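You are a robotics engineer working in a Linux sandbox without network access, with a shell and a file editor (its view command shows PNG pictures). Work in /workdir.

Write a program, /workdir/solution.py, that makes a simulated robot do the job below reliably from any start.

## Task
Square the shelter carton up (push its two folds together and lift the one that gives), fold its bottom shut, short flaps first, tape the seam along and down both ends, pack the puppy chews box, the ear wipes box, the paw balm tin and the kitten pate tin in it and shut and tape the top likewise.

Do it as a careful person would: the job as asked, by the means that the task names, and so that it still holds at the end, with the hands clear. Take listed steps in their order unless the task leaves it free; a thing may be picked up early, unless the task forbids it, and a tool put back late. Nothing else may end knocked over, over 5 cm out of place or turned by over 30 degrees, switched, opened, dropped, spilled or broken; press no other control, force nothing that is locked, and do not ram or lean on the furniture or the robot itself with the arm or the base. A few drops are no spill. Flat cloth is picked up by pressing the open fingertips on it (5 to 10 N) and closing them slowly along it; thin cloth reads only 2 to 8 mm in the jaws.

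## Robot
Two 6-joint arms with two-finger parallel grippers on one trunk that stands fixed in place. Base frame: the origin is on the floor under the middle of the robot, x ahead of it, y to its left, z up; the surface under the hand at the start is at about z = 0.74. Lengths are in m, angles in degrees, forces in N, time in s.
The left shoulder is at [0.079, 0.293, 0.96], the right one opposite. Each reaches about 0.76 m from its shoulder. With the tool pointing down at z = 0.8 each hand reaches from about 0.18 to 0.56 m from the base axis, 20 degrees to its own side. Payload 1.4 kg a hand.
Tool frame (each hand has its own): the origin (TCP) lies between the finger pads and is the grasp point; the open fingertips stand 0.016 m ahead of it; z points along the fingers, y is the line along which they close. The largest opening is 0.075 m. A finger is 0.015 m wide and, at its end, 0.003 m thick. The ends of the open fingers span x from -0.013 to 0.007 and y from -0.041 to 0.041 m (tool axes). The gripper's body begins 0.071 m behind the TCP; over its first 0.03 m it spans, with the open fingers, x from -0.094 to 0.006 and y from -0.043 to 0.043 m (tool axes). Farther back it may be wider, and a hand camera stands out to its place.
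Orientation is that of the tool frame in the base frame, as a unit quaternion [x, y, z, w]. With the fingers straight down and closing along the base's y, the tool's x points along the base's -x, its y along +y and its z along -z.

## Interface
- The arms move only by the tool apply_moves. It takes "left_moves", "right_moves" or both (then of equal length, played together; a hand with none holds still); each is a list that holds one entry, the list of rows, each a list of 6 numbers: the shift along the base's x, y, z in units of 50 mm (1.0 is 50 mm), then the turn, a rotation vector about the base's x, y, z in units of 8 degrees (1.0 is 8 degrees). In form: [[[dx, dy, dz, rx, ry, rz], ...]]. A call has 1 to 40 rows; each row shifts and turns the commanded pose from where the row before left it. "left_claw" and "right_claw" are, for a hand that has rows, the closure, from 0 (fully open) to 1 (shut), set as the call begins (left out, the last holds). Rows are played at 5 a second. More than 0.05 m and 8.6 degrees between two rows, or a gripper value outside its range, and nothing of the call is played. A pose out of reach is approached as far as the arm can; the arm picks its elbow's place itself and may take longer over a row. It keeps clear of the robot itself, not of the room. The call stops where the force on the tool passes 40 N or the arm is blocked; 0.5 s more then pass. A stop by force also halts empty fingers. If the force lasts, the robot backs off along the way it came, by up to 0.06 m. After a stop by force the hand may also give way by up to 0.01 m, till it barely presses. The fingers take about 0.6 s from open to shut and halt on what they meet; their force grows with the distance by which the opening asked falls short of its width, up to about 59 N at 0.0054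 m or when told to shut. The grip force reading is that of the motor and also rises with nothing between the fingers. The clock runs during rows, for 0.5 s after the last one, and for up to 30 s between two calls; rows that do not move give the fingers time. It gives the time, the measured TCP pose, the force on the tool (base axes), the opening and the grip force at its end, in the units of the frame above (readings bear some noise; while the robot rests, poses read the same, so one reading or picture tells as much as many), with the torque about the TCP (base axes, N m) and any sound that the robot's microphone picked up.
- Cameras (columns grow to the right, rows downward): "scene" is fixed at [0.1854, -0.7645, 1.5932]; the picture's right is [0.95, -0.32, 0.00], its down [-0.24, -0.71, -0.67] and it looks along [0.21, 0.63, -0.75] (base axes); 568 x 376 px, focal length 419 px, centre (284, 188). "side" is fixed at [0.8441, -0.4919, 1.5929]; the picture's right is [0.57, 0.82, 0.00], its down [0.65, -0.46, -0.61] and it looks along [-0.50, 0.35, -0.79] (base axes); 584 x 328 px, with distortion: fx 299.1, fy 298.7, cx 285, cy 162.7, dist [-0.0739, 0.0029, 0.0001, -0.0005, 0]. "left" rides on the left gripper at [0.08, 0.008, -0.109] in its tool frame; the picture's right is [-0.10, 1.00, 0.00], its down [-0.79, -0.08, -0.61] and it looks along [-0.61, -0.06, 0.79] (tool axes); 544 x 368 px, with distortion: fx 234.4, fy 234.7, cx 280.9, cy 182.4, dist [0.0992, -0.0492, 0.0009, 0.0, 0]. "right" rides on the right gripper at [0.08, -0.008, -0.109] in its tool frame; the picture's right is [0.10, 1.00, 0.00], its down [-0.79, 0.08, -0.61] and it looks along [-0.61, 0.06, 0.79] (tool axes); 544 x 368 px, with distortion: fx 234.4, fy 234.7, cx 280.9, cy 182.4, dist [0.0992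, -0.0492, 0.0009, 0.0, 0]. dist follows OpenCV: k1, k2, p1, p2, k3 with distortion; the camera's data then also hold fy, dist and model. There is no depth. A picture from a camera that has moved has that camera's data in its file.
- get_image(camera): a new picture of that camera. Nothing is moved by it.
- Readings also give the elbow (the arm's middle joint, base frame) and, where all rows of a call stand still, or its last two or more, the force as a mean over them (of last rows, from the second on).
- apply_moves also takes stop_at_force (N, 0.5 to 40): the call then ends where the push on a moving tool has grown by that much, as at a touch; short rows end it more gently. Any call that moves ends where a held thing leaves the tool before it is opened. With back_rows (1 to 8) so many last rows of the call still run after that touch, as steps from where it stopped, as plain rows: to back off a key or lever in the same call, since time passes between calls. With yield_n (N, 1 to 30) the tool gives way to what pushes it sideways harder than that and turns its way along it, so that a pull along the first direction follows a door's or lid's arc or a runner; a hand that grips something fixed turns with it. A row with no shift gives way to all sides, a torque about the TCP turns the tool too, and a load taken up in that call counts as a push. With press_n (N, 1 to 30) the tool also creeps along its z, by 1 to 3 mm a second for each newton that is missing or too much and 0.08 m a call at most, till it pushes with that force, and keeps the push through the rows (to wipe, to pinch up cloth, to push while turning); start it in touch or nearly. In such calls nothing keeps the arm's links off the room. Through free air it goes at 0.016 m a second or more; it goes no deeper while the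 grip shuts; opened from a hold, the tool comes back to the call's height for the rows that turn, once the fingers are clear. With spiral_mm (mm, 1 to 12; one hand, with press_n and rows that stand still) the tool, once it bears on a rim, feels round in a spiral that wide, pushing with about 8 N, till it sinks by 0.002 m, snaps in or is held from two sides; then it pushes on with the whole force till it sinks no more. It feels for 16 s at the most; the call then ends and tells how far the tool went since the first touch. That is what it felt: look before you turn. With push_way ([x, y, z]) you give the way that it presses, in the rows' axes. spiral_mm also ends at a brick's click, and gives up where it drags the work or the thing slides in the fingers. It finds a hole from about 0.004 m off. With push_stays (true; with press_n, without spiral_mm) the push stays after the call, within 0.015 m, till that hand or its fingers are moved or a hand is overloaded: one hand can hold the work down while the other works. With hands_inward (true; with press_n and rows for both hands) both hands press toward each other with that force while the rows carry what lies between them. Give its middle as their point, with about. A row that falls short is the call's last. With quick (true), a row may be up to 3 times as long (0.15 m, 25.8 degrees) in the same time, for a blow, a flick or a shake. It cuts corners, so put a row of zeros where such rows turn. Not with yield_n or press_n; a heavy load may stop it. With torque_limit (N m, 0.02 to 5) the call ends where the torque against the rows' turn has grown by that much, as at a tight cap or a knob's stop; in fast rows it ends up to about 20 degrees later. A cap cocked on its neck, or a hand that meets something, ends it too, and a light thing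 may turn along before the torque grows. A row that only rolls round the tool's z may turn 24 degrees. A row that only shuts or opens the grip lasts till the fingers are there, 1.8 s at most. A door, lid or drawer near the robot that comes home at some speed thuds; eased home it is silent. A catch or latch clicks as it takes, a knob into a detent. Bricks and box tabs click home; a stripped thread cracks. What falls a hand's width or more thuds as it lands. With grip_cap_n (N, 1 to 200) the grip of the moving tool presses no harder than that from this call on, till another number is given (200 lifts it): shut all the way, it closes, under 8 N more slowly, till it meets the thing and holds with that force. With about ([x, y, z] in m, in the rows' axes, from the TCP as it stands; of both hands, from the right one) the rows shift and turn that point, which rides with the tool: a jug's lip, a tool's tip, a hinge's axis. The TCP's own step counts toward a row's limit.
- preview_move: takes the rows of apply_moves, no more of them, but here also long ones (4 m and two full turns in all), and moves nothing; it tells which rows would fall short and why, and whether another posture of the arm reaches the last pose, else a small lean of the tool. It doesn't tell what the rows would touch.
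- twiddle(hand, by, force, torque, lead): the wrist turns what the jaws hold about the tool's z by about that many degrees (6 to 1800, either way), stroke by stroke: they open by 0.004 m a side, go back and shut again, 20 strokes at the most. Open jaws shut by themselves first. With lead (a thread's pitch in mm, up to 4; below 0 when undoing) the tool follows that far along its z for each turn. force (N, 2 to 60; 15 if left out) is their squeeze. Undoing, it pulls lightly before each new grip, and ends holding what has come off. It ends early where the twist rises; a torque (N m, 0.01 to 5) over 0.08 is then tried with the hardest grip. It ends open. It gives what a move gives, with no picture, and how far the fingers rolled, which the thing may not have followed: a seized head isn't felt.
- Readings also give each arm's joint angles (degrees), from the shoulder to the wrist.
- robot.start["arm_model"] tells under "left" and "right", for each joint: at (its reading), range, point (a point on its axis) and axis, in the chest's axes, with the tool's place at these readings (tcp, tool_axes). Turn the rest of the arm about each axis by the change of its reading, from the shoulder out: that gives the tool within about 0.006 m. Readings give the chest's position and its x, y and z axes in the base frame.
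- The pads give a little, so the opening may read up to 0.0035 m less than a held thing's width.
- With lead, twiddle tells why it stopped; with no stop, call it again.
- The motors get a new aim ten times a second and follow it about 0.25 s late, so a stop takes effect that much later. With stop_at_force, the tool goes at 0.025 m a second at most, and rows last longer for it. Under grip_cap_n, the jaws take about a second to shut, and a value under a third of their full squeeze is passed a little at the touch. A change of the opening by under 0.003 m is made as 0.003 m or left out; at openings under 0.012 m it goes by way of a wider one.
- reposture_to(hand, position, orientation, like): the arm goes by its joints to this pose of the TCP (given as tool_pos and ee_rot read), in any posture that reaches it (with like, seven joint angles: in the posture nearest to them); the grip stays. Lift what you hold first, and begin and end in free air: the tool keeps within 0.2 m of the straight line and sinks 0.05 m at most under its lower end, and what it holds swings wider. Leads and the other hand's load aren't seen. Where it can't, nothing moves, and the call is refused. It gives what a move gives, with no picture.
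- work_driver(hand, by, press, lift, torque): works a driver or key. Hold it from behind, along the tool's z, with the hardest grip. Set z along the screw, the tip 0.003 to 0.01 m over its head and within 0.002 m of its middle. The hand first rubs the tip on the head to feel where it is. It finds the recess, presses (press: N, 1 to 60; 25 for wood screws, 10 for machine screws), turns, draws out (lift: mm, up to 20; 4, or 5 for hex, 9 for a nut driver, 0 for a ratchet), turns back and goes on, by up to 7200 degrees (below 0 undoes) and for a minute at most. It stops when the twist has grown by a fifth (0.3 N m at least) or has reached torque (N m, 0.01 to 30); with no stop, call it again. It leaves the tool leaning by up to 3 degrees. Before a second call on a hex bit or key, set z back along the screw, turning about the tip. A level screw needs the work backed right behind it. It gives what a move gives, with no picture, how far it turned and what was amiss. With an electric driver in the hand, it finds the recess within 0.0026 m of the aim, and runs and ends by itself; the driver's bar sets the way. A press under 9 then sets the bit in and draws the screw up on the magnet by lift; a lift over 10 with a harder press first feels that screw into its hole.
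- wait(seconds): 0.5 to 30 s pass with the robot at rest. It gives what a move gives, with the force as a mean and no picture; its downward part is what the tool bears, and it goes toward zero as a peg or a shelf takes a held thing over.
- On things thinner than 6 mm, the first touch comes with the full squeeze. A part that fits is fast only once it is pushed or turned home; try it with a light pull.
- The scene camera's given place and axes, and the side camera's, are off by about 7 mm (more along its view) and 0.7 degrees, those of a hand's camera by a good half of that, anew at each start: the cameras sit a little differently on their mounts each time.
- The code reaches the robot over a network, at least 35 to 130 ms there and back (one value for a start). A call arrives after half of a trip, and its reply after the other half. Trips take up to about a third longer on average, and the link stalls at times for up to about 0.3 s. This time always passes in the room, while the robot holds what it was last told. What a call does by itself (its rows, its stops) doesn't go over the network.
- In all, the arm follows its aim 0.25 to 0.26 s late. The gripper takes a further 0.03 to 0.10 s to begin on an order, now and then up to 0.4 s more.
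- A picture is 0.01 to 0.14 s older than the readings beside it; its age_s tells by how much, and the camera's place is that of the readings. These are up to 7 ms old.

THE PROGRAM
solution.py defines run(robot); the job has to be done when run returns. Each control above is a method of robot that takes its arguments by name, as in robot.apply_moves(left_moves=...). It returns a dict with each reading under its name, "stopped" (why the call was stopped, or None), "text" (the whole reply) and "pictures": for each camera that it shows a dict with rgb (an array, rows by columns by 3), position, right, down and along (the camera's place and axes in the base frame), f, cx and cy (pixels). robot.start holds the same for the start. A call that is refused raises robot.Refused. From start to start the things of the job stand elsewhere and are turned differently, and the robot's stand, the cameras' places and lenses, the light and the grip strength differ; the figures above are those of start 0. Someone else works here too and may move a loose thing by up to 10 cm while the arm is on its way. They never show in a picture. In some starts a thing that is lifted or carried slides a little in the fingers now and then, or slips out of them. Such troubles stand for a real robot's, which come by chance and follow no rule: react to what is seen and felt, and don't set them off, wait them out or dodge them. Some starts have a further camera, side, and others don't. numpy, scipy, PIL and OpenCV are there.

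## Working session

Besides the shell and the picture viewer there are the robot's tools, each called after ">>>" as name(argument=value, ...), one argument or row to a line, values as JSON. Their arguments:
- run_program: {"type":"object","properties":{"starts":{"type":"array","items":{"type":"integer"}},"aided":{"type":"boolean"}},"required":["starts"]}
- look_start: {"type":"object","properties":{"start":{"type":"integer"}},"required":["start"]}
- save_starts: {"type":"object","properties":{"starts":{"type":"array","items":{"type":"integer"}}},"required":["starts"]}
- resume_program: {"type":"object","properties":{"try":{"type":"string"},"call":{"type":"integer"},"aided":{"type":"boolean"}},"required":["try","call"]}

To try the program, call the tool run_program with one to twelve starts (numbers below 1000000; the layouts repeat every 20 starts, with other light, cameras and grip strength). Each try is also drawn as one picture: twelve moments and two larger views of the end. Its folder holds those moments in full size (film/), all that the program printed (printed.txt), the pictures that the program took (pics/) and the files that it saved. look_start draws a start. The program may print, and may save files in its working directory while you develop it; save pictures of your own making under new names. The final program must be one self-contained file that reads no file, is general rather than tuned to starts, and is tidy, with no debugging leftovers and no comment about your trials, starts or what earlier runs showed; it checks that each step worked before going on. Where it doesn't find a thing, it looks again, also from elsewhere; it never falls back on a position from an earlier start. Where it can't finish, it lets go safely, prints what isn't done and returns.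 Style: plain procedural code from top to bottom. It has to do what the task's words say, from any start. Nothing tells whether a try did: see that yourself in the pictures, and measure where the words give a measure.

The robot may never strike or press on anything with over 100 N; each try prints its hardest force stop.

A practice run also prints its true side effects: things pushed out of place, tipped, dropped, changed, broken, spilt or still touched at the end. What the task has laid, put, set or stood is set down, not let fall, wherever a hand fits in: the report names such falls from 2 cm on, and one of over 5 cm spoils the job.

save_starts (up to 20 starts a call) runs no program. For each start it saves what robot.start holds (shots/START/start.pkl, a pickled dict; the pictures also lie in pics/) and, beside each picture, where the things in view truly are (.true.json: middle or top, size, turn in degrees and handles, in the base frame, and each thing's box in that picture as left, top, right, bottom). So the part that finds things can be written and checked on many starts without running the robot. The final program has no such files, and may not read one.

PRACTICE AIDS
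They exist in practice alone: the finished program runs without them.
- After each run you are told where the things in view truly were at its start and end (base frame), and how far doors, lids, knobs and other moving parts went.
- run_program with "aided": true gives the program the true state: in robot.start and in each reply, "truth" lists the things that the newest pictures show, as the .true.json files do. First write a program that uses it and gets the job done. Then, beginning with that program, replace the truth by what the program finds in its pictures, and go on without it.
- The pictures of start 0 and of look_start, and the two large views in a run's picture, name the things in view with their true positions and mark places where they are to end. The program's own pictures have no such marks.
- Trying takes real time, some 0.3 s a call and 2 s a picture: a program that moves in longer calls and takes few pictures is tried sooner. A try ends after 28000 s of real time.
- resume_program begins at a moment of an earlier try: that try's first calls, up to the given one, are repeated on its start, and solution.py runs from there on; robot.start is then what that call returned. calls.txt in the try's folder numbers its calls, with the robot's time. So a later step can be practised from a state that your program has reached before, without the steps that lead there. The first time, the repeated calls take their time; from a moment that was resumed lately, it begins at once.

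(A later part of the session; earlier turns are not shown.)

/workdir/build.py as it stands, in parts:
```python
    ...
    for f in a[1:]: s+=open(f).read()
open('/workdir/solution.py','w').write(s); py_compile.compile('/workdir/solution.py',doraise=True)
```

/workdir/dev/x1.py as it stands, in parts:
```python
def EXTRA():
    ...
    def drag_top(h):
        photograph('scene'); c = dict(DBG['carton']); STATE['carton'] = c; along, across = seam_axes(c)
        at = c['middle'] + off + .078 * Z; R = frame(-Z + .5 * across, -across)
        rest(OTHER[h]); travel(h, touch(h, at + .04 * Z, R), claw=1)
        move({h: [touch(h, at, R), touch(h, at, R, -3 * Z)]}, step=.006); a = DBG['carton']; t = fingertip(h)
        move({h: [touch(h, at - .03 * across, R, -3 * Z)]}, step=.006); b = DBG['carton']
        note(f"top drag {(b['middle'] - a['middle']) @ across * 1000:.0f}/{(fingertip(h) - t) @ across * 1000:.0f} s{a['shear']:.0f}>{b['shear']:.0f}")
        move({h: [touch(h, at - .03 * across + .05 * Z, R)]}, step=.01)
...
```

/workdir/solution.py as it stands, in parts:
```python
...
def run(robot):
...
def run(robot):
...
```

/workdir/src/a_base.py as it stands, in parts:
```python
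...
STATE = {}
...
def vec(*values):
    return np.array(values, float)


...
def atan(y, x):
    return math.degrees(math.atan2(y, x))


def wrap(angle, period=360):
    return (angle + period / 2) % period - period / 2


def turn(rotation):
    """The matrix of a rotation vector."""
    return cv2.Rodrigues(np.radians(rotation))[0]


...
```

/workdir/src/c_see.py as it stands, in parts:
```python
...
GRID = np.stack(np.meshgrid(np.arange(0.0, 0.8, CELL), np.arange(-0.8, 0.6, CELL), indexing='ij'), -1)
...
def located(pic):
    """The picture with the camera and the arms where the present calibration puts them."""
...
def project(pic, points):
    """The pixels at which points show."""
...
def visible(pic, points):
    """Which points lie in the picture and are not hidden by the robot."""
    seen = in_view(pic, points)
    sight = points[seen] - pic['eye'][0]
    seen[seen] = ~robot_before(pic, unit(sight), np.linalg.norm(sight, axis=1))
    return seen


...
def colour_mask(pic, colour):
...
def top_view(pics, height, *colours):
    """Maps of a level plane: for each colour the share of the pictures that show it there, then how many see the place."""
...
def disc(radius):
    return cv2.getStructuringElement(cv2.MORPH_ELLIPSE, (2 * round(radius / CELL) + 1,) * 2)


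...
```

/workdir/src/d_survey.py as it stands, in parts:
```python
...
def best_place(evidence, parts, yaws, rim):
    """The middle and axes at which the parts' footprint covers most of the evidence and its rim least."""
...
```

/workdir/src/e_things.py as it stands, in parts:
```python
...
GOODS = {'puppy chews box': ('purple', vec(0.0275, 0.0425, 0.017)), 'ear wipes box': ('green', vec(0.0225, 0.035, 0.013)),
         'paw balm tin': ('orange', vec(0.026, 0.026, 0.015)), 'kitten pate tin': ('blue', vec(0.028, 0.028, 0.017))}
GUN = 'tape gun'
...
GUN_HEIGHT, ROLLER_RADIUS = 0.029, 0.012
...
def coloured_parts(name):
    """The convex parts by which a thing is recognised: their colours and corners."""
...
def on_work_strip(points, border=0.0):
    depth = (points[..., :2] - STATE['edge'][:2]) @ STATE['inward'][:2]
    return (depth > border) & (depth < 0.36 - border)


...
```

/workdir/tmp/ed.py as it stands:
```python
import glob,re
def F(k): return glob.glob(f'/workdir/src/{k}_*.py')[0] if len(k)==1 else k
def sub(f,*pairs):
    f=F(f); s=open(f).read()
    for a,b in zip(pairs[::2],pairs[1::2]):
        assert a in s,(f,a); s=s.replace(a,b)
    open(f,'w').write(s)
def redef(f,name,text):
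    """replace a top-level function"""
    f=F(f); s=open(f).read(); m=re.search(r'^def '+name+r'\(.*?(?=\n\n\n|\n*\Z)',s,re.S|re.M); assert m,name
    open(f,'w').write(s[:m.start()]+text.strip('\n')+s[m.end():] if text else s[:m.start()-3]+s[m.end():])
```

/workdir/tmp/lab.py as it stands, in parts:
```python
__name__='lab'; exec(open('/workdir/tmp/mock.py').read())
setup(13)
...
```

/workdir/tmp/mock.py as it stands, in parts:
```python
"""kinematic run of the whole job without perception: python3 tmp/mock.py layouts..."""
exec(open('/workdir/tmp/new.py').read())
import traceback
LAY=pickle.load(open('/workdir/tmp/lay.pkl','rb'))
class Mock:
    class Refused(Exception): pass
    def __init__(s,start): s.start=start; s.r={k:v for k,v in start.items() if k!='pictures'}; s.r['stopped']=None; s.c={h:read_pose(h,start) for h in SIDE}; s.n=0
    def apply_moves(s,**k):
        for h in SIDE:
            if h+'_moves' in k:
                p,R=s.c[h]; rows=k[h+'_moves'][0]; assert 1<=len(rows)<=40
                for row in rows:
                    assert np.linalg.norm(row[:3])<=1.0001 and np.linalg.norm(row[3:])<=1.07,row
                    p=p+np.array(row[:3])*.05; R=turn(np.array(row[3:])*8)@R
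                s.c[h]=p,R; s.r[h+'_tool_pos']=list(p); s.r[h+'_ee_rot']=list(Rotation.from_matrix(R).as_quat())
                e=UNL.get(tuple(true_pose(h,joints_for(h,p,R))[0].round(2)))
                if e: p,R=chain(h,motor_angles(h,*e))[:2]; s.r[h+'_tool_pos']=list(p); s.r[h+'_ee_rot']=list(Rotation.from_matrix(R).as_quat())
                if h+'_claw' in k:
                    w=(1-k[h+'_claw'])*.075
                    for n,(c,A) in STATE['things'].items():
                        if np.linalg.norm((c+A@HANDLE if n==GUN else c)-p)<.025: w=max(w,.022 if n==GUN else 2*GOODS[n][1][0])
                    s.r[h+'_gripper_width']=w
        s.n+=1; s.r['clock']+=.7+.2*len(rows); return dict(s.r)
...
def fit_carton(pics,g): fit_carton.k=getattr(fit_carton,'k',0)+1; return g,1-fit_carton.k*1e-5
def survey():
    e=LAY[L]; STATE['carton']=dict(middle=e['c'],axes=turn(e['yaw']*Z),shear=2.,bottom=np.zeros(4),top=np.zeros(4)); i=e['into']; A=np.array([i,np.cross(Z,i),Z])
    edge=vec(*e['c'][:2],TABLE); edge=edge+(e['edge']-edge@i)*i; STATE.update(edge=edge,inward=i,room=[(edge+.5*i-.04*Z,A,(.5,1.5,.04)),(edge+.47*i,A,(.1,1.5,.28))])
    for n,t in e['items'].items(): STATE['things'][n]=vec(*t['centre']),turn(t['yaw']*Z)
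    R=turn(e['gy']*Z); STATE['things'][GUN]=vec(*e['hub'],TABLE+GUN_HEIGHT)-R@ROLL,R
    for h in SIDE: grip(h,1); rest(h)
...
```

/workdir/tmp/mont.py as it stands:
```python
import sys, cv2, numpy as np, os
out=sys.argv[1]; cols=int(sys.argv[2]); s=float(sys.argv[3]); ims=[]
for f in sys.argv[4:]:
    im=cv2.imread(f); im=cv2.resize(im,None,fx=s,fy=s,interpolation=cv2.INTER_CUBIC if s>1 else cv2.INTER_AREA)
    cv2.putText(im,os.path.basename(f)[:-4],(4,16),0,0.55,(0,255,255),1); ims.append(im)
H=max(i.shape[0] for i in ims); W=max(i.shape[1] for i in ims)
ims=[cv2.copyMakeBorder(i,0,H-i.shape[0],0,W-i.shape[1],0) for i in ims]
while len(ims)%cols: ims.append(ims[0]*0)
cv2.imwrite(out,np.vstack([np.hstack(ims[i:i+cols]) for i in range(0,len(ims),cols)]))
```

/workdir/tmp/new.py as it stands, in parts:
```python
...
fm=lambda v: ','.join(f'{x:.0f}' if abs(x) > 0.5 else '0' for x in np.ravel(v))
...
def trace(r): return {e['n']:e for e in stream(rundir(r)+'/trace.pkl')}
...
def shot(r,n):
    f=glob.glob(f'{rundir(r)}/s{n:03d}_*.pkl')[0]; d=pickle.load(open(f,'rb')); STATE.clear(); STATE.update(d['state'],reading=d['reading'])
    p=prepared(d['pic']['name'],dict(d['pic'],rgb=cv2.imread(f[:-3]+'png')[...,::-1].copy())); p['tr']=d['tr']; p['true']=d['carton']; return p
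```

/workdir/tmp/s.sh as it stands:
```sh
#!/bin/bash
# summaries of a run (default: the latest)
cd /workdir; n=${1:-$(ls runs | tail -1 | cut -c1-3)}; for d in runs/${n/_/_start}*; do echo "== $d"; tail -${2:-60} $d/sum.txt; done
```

>>> resume_program(
  try="051_start13",
  call=77,
  aided=true,
)

```text
start 13: the program ran to its end; ended at 154 s after 2 calls; force stops 0; side effects: none; picture: runs/056_start13/film.png
truly, at the start (base frame, m): shelter carton middle [0.405, -0.136, 0.742], turned -86.0 degrees; puppy chews box middle [0.353, 0.031, 0.757], turned -100.0 degrees; shelter carton inside top [0.361, -0.139, 0.818], turned -86.0 degrees; ear wipes box middle [0.434, 0.219, 0.753], turned -98.0 degrees; paw balm tin middle [0.369, 0.136, 0.755], turned 14.0 degrees; kitten pate tin middle [0.464, 0.13, 0.757], turned -68.0 degrees; shelter carton left bottom flap middle [0.318, -0.107, 0.748], turned to 0.0 degrees (shut 90.0, open 0.0); shelter carton front bottom flap middle [0.317, -0.142, 0.742], turned to 0.0 degrees (shut 90.0, open 0.0); shelter carton left wall middle [0.403, -0.101, 0.748], turned to 2.0 degrees (shut 90.0, open 0.0); keeper cap middle [0.291, 0.468, 0.749], turned -93.0 degrees; treat tube middle [0.278, 0.326, 0.781], turned -83.0 degrees; shelter carton back bottom flap middle [0.327, -0.292, 0.751], turned to 0.0 degrees (shut 90.0, open 0.0); shelter carton left top flap middle [0.487, -0.095, 0.748], turned to 0.0 degrees (shut 90.0, open 0.0); shelter carton front top flap middle [0.494, -0.13, 0.742], turned to 0.0 degrees (shut 90.0, open 0.0); treat tube middle [0.388, 0.329, 0.781], turned -80.0 degrees; shelter carton back wall middle [0.415, -0.286, 0.751], turned to 178.0 degrees (shut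 90.0, open 0.0)
truly, at the end (base frame, m): shelter carton middle [0.408, -0.15, 0.742], turned -86.0 degrees; puppy chews box middle [0.353, 0.031, 0.757], turned -100.0 degrees; ear wipes box middle [0.434, 0.219, 0.753], turned -98.0 degrees; paw balm tin middle [0.369, 0.136, 0.755], turned 14.0 degrees; kitten pate tin middle [0.464, 0.13, 0.757], turned -68.0 degrees; shelter carton left wall middle [0.402, -0.05, 0.818], turned to 81.4 degrees (shut 90.0, open 0.0); shelter carton left bottom flap middle [0.317, -0.055, 0.818], turned to 0.0 degrees (shut 90.0, open 0.0); shelter carton left top flap middle [0.487, -0.044, 0.818], turned to 0.0 degrees (shut 90.0, open 0.0); shelter carton back wall middle [0.41, -0.173, 0.894], turned to 98.6 degrees (shut 90.0, open 0.0); shelter carton back bottom flap middle [0.321, -0.178, 0.894], turned to 0.0 degrees (shut 90.0, open 0.0); shelter carton back top flap middle [0.498, -0.167, 0.894], turned to 0.0 degrees (shut 90.0, open 0.0); shelter carton front bottom flap middle [0.32, -0.156, 0.742], turned to 0.2 degrees (shut 90.0, open 0.0); shelter carton front top flap middle [0.497, -0.145, 0.742], turned to 0.0 degrees (shut 90.0, open 0.0); shelter carton right wall middle [0.416, -0.273, 0.818], turned to 81.4 degrees (shut 90.0, open 0.0); shelter carton right bottom flap middle [0.331, -0.278, 0.817], turned to -0.0 degrees (shut 90.0, open 0.0); shelter carton right top flap middle [0.501, -0.268, 0.817], turned to -0.0 degrees (shut 90.0, open 0.0)
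truly, parts that move: shelter carton left bottom flap turns from 90 (shut) to 0 (open) degrees: 0 at the start, 0 to 0 on the way, 0 at the end; shelter carton front bottom flap turns from 90 (shut) to 0 (open) degrees: 0 at the start, 0 to 0.2 on the way, 0.2 at the end; shelter carton left wall turns from 90 (shut) to 0 (open) degrees: 2 at the start, 2 to 81.4 on the way, 81.4 at the end; shelter carton back bottom flap turns from 90 (shut) to 0 (open) degrees: 0 at the start, 0 to 0 on the way, 0 at the end; shelter carton left top flap turns from 90 (shut) to 0 (open) degrees: 0 at the start, 0 to 0 on the way, 0 at the end; shelter carton front top flap turns from 90 (shut) to 0 (open) degrees: 0 at the start, 0 to 0 on the way, 0 at the end; shelter carton back wall turns from 90 (shut) to 0 (open) degrees: 178 at the start, 98.6 to 178 on the way, 98.6 at the end; shelter carton right bottom flap turns from 90 (shut) to 0 (open) degrees: -0 at the start, -0 to -0 on the way, -0 at the end
```

```bash
cd /workdir && tmp/s.sh
```

```text
== runs/056_start13
FAIL @79 Failed('the left hand cannot reach its next pose') move:269<travel:328<drag_top:1742<EXTRA:1747
```

```bash
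cd /workdir && cat > tmp/dry.py <<'EOF'
"""kinematic dry run of a resume build: dry.py RUN CALL"""
import sys,os
run_,n_=sys.argv[1],int(sys.argv[2]); __name__='lab'
exec(open('/workdir/tmp/new.py').read()); tr_=trace(run_); st_=dict(tr_[max(k for k in tr_ if k<=n_)]['r'])
exec(open('/workdir/solution.py').read())
src_=open('/workdir/tmp/mock.py').read(); exec(src_[src_.index('class Mock'):src_.index('def survey')])
os.makedirs('/tmp/dry',exist_ok=True); os.chdir('/tmp/dry'); os.system('rm -f *')
run(Mock(st_)); os.system('tail -%s sum.txt'%(sys.argv[3] if len(sys.argv)>3 else 1))
EOF
sed -i "s/at = c\['middle'\] + off + .078 \* Z; R = frame(-Z + .5 \* across, -across)/at = c['middle'] + off + .078 * Z - .06 * along; R = frame(-Z + .5 * across + .5 * along, -across)/" dev/x1.py; python3 build.py 4 dev/x1.py from=051_13 step=5; python3 tmp/dry.py 051_13 77
```

```text
resume 051_start13 call 77
END @125 t257
```

>>> resume_program(
  try="051_start13",
  call=77,
  aided=true,
)

```text
start 13: the program ran to its end; ended at 260 s after 59 calls; force stops 0; side effects: none; picture: runs/057_start13/film.png
truly, at the start (base frame, m): shelter carton middle [0.405, -0.136, 0.742], turned -86.0 degrees; puppy chews box middle [0.353, 0.031, 0.757], turned -100.0 degrees; shelter carton inside top [0.361, -0.139, 0.818], turned -86.0 degrees; ear wipes box middle [0.434, 0.219, 0.753], turned -98.0 degrees; paw balm tin middle [0.369, 0.136, 0.755], turned 14.0 degrees; kitten pate tin middle [0.464, 0.13, 0.757], turned -68.0 degrees; shelter carton left bottom flap middle [0.318, -0.107, 0.748], turned to 0.0 degrees (shut 90.0, open 0.0); shelter carton front bottom flap middle [0.317, -0.142, 0.742], turned to 0.0 degrees (shut 90.0, open 0.0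); shelter carton left wall middle [0.403, -0.101, 0.748], turned to 2.0 degrees (shut 90.0, open 0.0); keeper cap middle [0.291, 0.468, 0.749], turned -93.0 degrees; treat tube middle [0.278, 0.326, 0.781], turned -83.0 degrees; shelter carton back bottom flap middle [0.327, -0.292, 0.751], turned to 0.0 degrees (shut 90.0, open 0.0); shelter carton left top flap middle [0.487, -0.095, 0.748], turned to 0.0 degrees (shut 90.0, open 0.0); shelter carton front top flap middle [0.494, -0.13, 0.742], turned to 0.0 degrees (shut 90.0, open 0.0); treat tube middle [0.388, 0.329, 0.781], turned -80.0 degrees; shelter carton back wall middle [0.415, -0.286, 0.751], turned to 178.0 degrees (shut 90.0, open 0.0)
truly, at the end (base frame, m): shelter carton middle [0.401, -0.188, 0.742], turned -71.0 degrees; puppy chews box middle [0.353, 0.031, 0.757], turned -100.0 degrees; ear wipes box middle [0.434, 0.219, 0.753], turned -98.0 degrees; paw balm tin middle [0.369, 0.136, 0.755], turned 14.0 degrees; kitten pate tin middle [0.464, 0.13, 0.757], turned -68.0 degrees; shelter carton back wall middle [0.414, -0.225, 0.89], turned to 105.0 degrees (shut 90.0, open 0.0); shelter carton back bottom flap middle [0.33, -0.254, 0.89], turned to 0.0 degrees (shut 90.0, open 0.0); shelter carton back top flap middle [0.498, -0.196, 0.89], turned to 0.0 degrees (shut 90.0, open 0.0); shelter carton left wall middle [0.371, -0.101, 0.817], turned to 75.0 degrees (shut 90.0, open 0.0); shelter carton left bottom flap middle [0.291, -0.129, 0.817], turned to 0.0 degrees (shut 90.0, open 0.0); shelter carton left top flap middle [0.451, -0.073, 0.817], turned to 0.0 degrees (shut 90.0, open 0.0); shelter carton right wall middle [0.444, -0.312, 0.816], turned to 75.0 degrees (shut 90.0,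 open 0.0); shelter carton front bottom flap middle [0.317, -0.217, 0.743], turned to 1.3 degrees (shut 90.0, open 0.0); shelter carton right bottom flap middle [0.364, -0.34, 0.815], turned to -0.0 degrees (shut 90.0, open 0.0); shelter carton front top flap middle [0.485, -0.16, 0.742], turned to 0.1 degrees (shut 90.0, open 0.0); shelter carton right top flap middle [0.524, -0.285, 0.815], turned to -0.0 degrees (shut 90.0, open 0.0)
truly, parts that move: shelter carton left bottom flap turns from 90 (shut) to 0 (open) degrees: 0 at the start, 0 to 0 on the way, 0 at the end; shelter carton front bottom flap turns from 90 (shut) to 0 (open) degrees: 0 at the start, 0 to 1.3 on the way, 1.3 at the end; shelter carton left wall turns from 90 (shut) to 0 (open) degrees: 2 at the start, 2 to 91.5 on the way, 75 at the end; shelter carton back bottom flap turns from 90 (shut) to 0 (open) degrees: 0 at the start, 0 to 0 on the way, 0 at the end; shelter carton left top flap turns from 90 (shut) to 0 (open) degrees: 0 at the start, 0 to 0 on the way, 0 at the end; shelter carton front top flap turns from 90 (shut) to 0 (open) degrees: 0 at the start, 0 to 0.1 on the way, 0.1 at the end; shelter carton back wall turns from 90 (shut) to 0 (open) degrees: 178 at the start, 88.6 to 178 on the way, 105 at the end; shelter carton right bottom flap turns from 90 (shut) to 0 (open) degrees: -0 at the start, -0 to -0 on the way, -0 at the end
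```

```bash
cd /workdir && tmp/s.sh
```

```text
== runs/057_start13
top drag -18/-25 s81>77
89 sl(30, 30) F10 lift0 s77.4>85.7>85.7 l -0/0 r -0/-0
94 sl(55, 30) F7 lift0 s81.4>81.5>81.5 l 4/20 r 19/19
99 sl(30, 30) F10 lift0 s81.5>89.0>89.3 l 0/0 r -0/-0
104 sl(70, 30) F7 lift0 s81.4>82.8>86.9 l 20/20 r 20/20
109 sl(30, 30) F10 lift0 s81.4>88.1>90.0 l -16/-17 r -20/-21
114 sl(55, 30) F3 lift0 s81.4>81.4>81.4 l 2/21 r 20/21
119 sl(30, 30) F10 lift0 s81.4>90.6>91.5 l -16/-17 r -18/-18
124 sl(55, 30) F12 lift0 s81.4>85.1>87.9 l 19/19 r 19/20
129 sl(30, 30) F10 lift0 s81.4>89.6>89.6 l 0/-0 r 0/0
top drag -19/-26 s79>74
END @136 t260
```

```bash
cd /workdir
grep -v travel runs/051_start6/log.txt | sed -n '/^## 4/,$p' | head -22 | cut -c1-100;  grep -v travel runs/051_start3/log.txt | sed -n '/^## 4/,$p' | head -9 | cut -c1-100; grep -v travel runs/051_start0/log.txt | sed -n '/^## 4/,$p' | cut -c1-100; cat > tmp/t.py <<'EOF'
exec(open('/workdir/tmp/new.py').read())
r=trace('051_0')[59]['r']; print([(k,v) for k,v in r.items() if 'reach' in k])
EOF
python3 tmp/t.py
```

```text
## 4 square the carton up @51 t98
##    56 look 0.91 err -1,-3,0 y0 s-0 f0,0,-1,0 TRUE C 298,-186,746 y-3 p-0 r-0 s2 b0,0,0,0 t0,0,0,0
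59 push_folds |l 322,3,740 F-1,4,7 |r 307,-370,752 F-2,0,19 | C 298,-181,747 y-2 p0 r-1 s2 b0,0,0,0 
60 push_folds |l 322,3,740 F1,8,9 |r 308,-380,759 F1,-1,0 | C 297,-181,746 y-2 p0 r-0 s2 b0,0,0,0 t0
61 settle |r 310,-384,759 F0,0,0
62 settle |r 308,-383,759 F0,0,-1
63 push_folds |l 325,-2,741 F0,1,1 |r 305,-369,763 F1,-1,-1 | C 297,-186,746 y-3 p0 r-0 s2 b0,0,0,0 
64 push_folds |l 329,-11,746 F0,0,0 |r 304,-353,772 F0,1,-1 | C 297,-193,746 y-4 p0 r-0 s2 b0,0,0,0 
65 push_folds |l 333,-24,757 F1,0,-1 |r 298,-335,798 F-1,0,0 | C 297,-194,746 y-4 p0 r-0 s2 b0,0,0,0
66 push_folds |l 334,-35,767 F-1,0,0 |r 294,-318,822 F-1,0,0
67 push_folds |l 328,-8,745 F0,-1,-1 |r 314,-220,898 F2,0,0 | C 297,-194,746 y-4 p-0 r-0 s2 b0,0,0,0
68 push_folds |l 329,-66,890 F1,0,0 |r 314,-209,906 F0,-1,0
69 push_folds |l 331,-19,758 F0,0,2 |r 314,-215,901 F-1,1,0
70 push_folds |l 329,4,749 F0,0,-2 |r 314,-229,898 F0,0,0
71 push_folds |r 309,-330,899 F-1,1,0 | C 297,-194,746 y-4 p0 r-0 s2 b0,0,0,0 t0,0,0,0
72 push_folds |l 332,23,842 F0,0,-1
##    77 look 0.99 err 0,-2,-1 y0 s-0 f0,-1,-2,0 TRUE C 297,-194,746 y-4 p-0 r-0 s2 b0,0,0,0 t0,0,0,
80 push_folds |l 330,-4,740 F-1,7,8 |r 303,-379,753 F-4,-2,23 | C 297,-188,747 y-3 p-0 r-0 s2 b0,0,0
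81 push_folds |l 329,-5,740 F2,11,14 |r 305,-386,761 F0,-1,-1 | C 297,-188,746 y-4 p0 r-0 s2 b0,0,0,
82 settle |r 305,-393,759 F0,1,1
83 settle |r 303,-390,758 F0,-1,0
84 settle |r 304,-390,759 F1,0,0
## 4 square the carton up @51 t99
##    56 look 0.97 err 1,-7,0 y0 s0 f0,0,0,0 TRUE C 395,-242,746 y-4 p0 r0 s2 b0,0,0,0 t0,0,0,0
59 push_folds |l 428,-57,739 F-1,2,2 |r 405,-446,742 F-1,-3,9
60 push_folds |l 426,-59,739 F-2,2,4 |r 405,-441,748 F1,-2,0
61 settle |r 405,-443,749 F-1,1,-1
62 push_folds |l 427,-62,739 F1,4,4 |r 405,-433,751 F0,-3,0 | C 396,-239,747 y-3 p0 r-0 s2 b0,0,0,0 
63 push_folds |l 427,-63,740 F0,8,3 |r 405,-431,751 F1,-8,0 | C 396,-239,747 y-3 p-0 r-0 s2 b0,0,0,0
64 push_folds |l 427,-65,741 F2,12,2 |r 404,-429,767 F0,-12,-1 | C 395,-239,754 y-3 p0 r-0 s8 b0,0,0
65 push_folds |l 427,-67,742 F2,18,4 |r 403,-424,780 F-2,-16,1 | C 395,-237,761 y-4 p0 r0 s13 b0,0,0
## 4 square the carton up @51 t93
##    56 look 0.95 err -1,1,0 y-0 s0 f1,-1,0,0 TRUE C 345,-199,746 y-23 p-0 r-0 s2 b0,0,0,0 t0,0,0,0
59 push_folds |l 438,-29,774 F1,-1,0 |r 286,-387,779 F0,0,0
##    !59 push_folds right hand out of reach, approached as far as the arm can: row 2 (row 
60 push_folds |l 438,-30,769 F0,0,-1 |r 285,-384,784 F0,0,0
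61 settle |r 286,-383,786 F0,-1,-1
62 push_folds |l 435,-36,773 F2,-1,-1 |r 287,-370,788 F0,-1,0
63 push_folds |l 430,-46,779 F2,-1,-1 |r 288,-357,795 F0,0,0
64 push_folds |l 423,-57,788 F-2,1,1 |r 292,-344,817 F0,0,-1
65 push_folds |l 416,-68,795 F-2,2,0 |r 292,-333,837 F1,0,0
66 push_folds |l 429,-42,776 F1,0,0 |r 348,-232,896 F-1,0,0
## FAIL @66 Failed('the left hand cannot reach its next pose') move:269<together:1215<push_folds:128
[('right hand out of reach, approached as far as the arm can', "row 2 (row 2: the arm would meet the robot's body; short by 0.005 m and 0.0 degrees)")]
```

```bash
cd /workdir && cat > tmp/t.py <<'EOF'
exec(open('/workdir/tmp/new.py').read())
LAY=pickle.load(open('/workdir/tmp/lay.pkl','rb'))
for l in range(20):
    e=LAY[l]; i=e['into']; print(l,'C',fm(e['c'][:2]*1000),'h',fm(e['yaw']+90),'dep',fm((e['c']@i-e['edge'])*1000),'T',fm(atan(i[1],i[0])),'hub',fm(np.array(e['hub'])*1000),'gy',fm(wrap(e['gy'])),' '.join(n.split()[1][0]+fm(np.array(t['centre'][:2])*100) for n,t in sorted(e['items'].items(),key=lambda a:a[1]['centre'][1])[:2]))
EOF
python3 tmp/t.py; python3 tmp/mont.py tmp/a.png 2 0.9 runs/051_start6/s05[356]*.png runs/051_start0/s056*.png
```

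```text
0 C 345,-199 h -23 dep 165 T -3 hub 430,-490 gy 10 p43,6 b32,9
1 C 307,-186 h -35 dep 118 T -37 hub 195,-510 gy -18 p50,-27 c61,-10
2 C 348,-260 h -19 dep 178 T -2 hub 380,-530 gy 5 c38,3 p50,4
3 C 395,-242 h -4 dep 175 T -2 hub 450,-540 gy 9 w52,-1 p31,13
4 C 414,-291 h -13 dep 179 T -6 hub 455,-565 gy -6 c36,-2 p48,2
5 C 385,-251 h -5 dep 190 T -5 hub 415,-560 gy -8 b56,0 c33,3
6 C 298,-187 h -3 dep 158 T -2 hub 370,-420 gy 8 c24,5 p33,13
7 C 508,-213 h -6 dep 133 T -3 hub 580,-475 gy 0 p58,4 c48,8
8 C 334,-217 h 1 dep 190 T 1 hub 375,-470 gy 25 p41,4 b31,5
9 C 480,-136 h -18 dep 160 T 5 hub 570,-445 gy 9 p62,15 b38,17
10 C 396,-231 h 9 dep 171 T -1 hub 460,-480 gy 19 p55,0 c39,6
11 C 422,-218 h -1 dep 156 T -2 hub 490,-470 gy 8 p52,4 c39,4
12 C 472,-224 h -8 dep 148 T -4 hub 555,-505 gy -3 p63,0 c40,2
13 C 410,-211 h 4 dep 180 T 4 hub 505,-510 gy 9 c35,3 p46,13
14 C 410,-179 h 10 dep 124 T 6 hub 565,-405 gy 18 c45,9 b32,16
15 C 412,-222 h 2 dep 192 T 0 hub 435,-465 gy 20 p39,2 b50,4
16 C 446,-198 h 19 dep 166 T 5 hub 540,-455 gy 7 p55,10 c36,12
17 C 478,-126 h 5 dep 194 T 5 hub 570,-425 gy 10 b61,12 c44,12
18 C 427,-233 h -36 dep 167 T -2 hub 500,-535 gy 6 b51,2 w34,4
19 C 341,-292 h 8 dep 161 T 1 hub 415,-515 gy -4 p47,0 c29,2
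```

View /workdir/tmp/a.png

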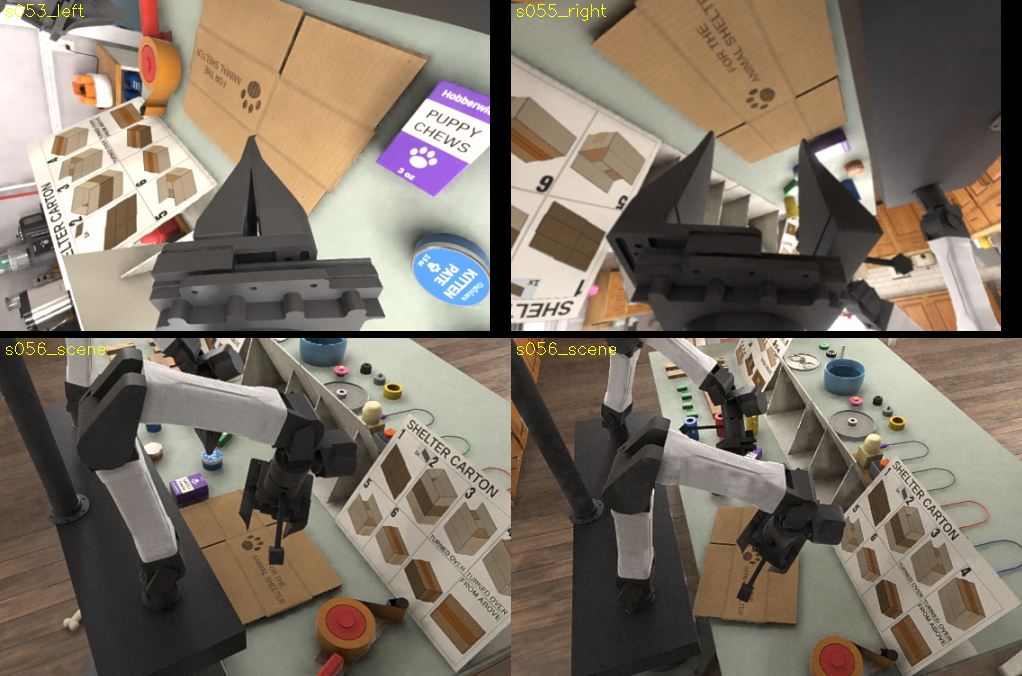

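```bash
cd /workdir && cat > tmp/t.py <<'EOF'
exec(open('/workdir/tmp/new.py').read())
pics=[shot('051_13',n) for n in (36,37,39,41)]; pics=[located(p) for p in pics]
ev=cv2.morphologyEx(top_view(pics,.027,'blue')[0],cv2.MORPH_CLOSE,disc(.02))
o=[np.where(colour_mask(p,'blue')[...,None],(255,0,255),p['rgb']).astype(np.uint8)[...,::-1] for p in pics[2:]]
e=cv2.resize((ev[40:132,140:250]*255).astype(np.uint8)[::-1,::-1],None,fx=4,fy=4)
cv2.imwrite('tmp/a.png',cv2.resize(np.hstack(o+[cv2.cvtColor(e,cv2.COLOR_GRAY2BGR)]),None,fx=.8,fy=.8))
EOF
python3 tmp/t.py
```

```text
(no output)
```

View /workdir/tmp/a.png

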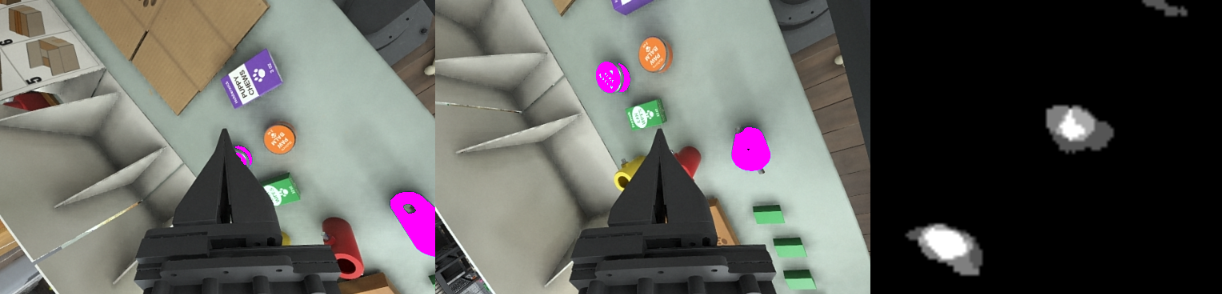

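```bash
cd /workdir && cat > tmp/t.py <<'EOF'
exec(open('tmp/ed.py').read())
redef('e','spot','''
def printed(pics, name, p, R):
    """Whether a good's top would show white print there, as all the goods do and the other things do not."""
    half, white = GOODS[name][1], []
    points = np.array([(x, y, 1) for x in np.linspace(-0.6, 0.6, 15) for y in np.linspace(-0.6, 0.6, 15)]) * half @ R.T + p
    for pic in pics:
        columns, rows = project(pic, points[visible(pic, points)]).round().astype(int).T
        if len(rows) > 100:
            white.append(np.mean((pic['light'][rows, columns] > 4.7) & ~colour_mask(pic, GOODS[name][0])[rows, columns]))
    return bool(white) and 0.03 < np.median(white) < 0.8


def spot(pics, name, near, within):
    """Looks for a thing that lies on the table near a point and notes its pose; tells what share of its outline was seen."""
    colours, parts = zip(*coloured_parts(name))
    height = GUN_HEIGHT if name == GUN else GOODS[name][1][2]
    evidence = top_view(pics, 1.6 * height, colours[0])[0]
    if name != GUN:
        evidence = cv2.morphologyEx(evidence, cv2.MORPH_CLOSE, disc(0.02))
    evidence *= on_work_strip(GRID, -0.06) & (np.linalg.norm(GRID - near[:2], axis=2) < within)
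    spread, fits = vec(0.02, 0.02, 1e-5, 1e-3, 1e-3, 0.01 if name.endswith('tin') else 20), []
    for _ in range(3):
        if evidence.sum() > 20:
            place, axes = best_place(evidence, parts, range(0, 1 if name.endswith('tin') else 360, 6), 0.01)
            evidence *= np.linalg.norm(GRID - place[:2], axis=2) > 0.055
            fits += [fit_parts(pics, name, place + height * Z, turn(yaw * Z) @ axes, spread)
                     for yaw in range(0, 180 if name.endswith('box') else 1, 45)]
    fits = [(share, pose) for pose, agree, share in fits if agree > 20 and share > 0.3 and (name == GUN or printed(pics, name, *pose))]
    if not fits:
        return 0.0
    share, STATE['things'][name] = max(fits, key=lambda fit: fit[0])
    return share
''')
exec(open('/workdir/tmp/new.py').read())
f0=fit_parts
def fit_parts(pics,name,*a):
    r=f0(pics,name,*a); p,R=r[0]; half=GOODS[name][1]; w=[]
    points = np.array([(x, y, 1) for x in np.linspace(-0.6, 0.6, 15) for y in np.linspace(-0.6, 0.6, 15)]) * half @ R.T + p
    for pic in pics:
        c,ro=project(pic, points[visible(pic, points)]).round().astype(int).T
        w.append(np.mean((pic['light'][ro,c] > 4.7) & ~colour_mask(pic, GOODS[name][0])[ro,c]) if len(c)>100 else -.01)
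    if r[2]>.25: O[fm(p[:2]*50)]=f"{r[2]:.2f}[{fm(np.array(w)*100)}]"
    return r
for s in (13,0,3,6):
    pics=[shot(f'051_{s}',n) for n in (36,37,39,41)]; pics=[located(p) for p in pics]
    for n in GOODS:
        O={}; sh=spot(pics,n,STATE['carton']['middle']+.2*Y,.38); print(s,n[:9],f'{sh:.2f}',fm((STATE['things'][n][0]-pics[-1]['tr'][n]['centre'])[:2]*1000),*O.values())
EOF
python3 tmp/t.py
```

```text
13 puppy che 0.82 -2,-3 0.30[75,72,68,-1] 0.31[73,58,53,-1]
13 ear wipes 0.94 -2,-3 0.52[-1,69,-1,73] 0.52[-1,30,41,54]
13 paw balm  0.58 -2,-1 0.58[73,9,28,28]
13 kitten pa 0.80 -3,-2 0.39[-1,4,0,0] 0.80[8,0,-1,11]
0 puppy che 0.84 1,2 0.84[72,64,-1,63]
0 ear wipes 0.82 0,3 0.29[100,70,73,72] 0.31[82,62,61,85]
0 paw balm  0.61 -3,2 0.61[-1,3,30,32]
0 kitten pa 0.76 -1,4 0.76[13,0,7,4] 0.44[4,15,4,3]
3 puppy che 0.74 1,-5 0.74[67,-1,59,63]
3 ear wipes 0.94 0,-4 0.28[67,-1,67,72]
3 paw balm  0.78 -1,-3 0.78[29,-1,-1,17]
3 kitten pa 0.68 1,-5 0.68[24,-1,16,16] 0.45[8,-1,0,0]
6 puppy che 0.82 -1,-2 0.28[82,68,70,-1] 0.31[75,68,65,-1]
6 ear wipes 0.80 -3,2 0.75[-1,72,-1,79] 0.34[-1,53,-1,41]Traceback (most recent call last):
  File "/workdir/tmp/t.py", line 48, in <module>
    O={}; sh=spot(pics,n,STATE['carton']['middle']+.2*Y,.38); print(s,n[:9],f'{sh:.2f}',fm((STATE['things'][n][0]-pics[-1]['tr'][n]['centre'])[:2]*1000),*O.values())
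                                                                                            ~~~~~~~~~~~~~~~^^^
KeyError: 'paw balm tin'
```

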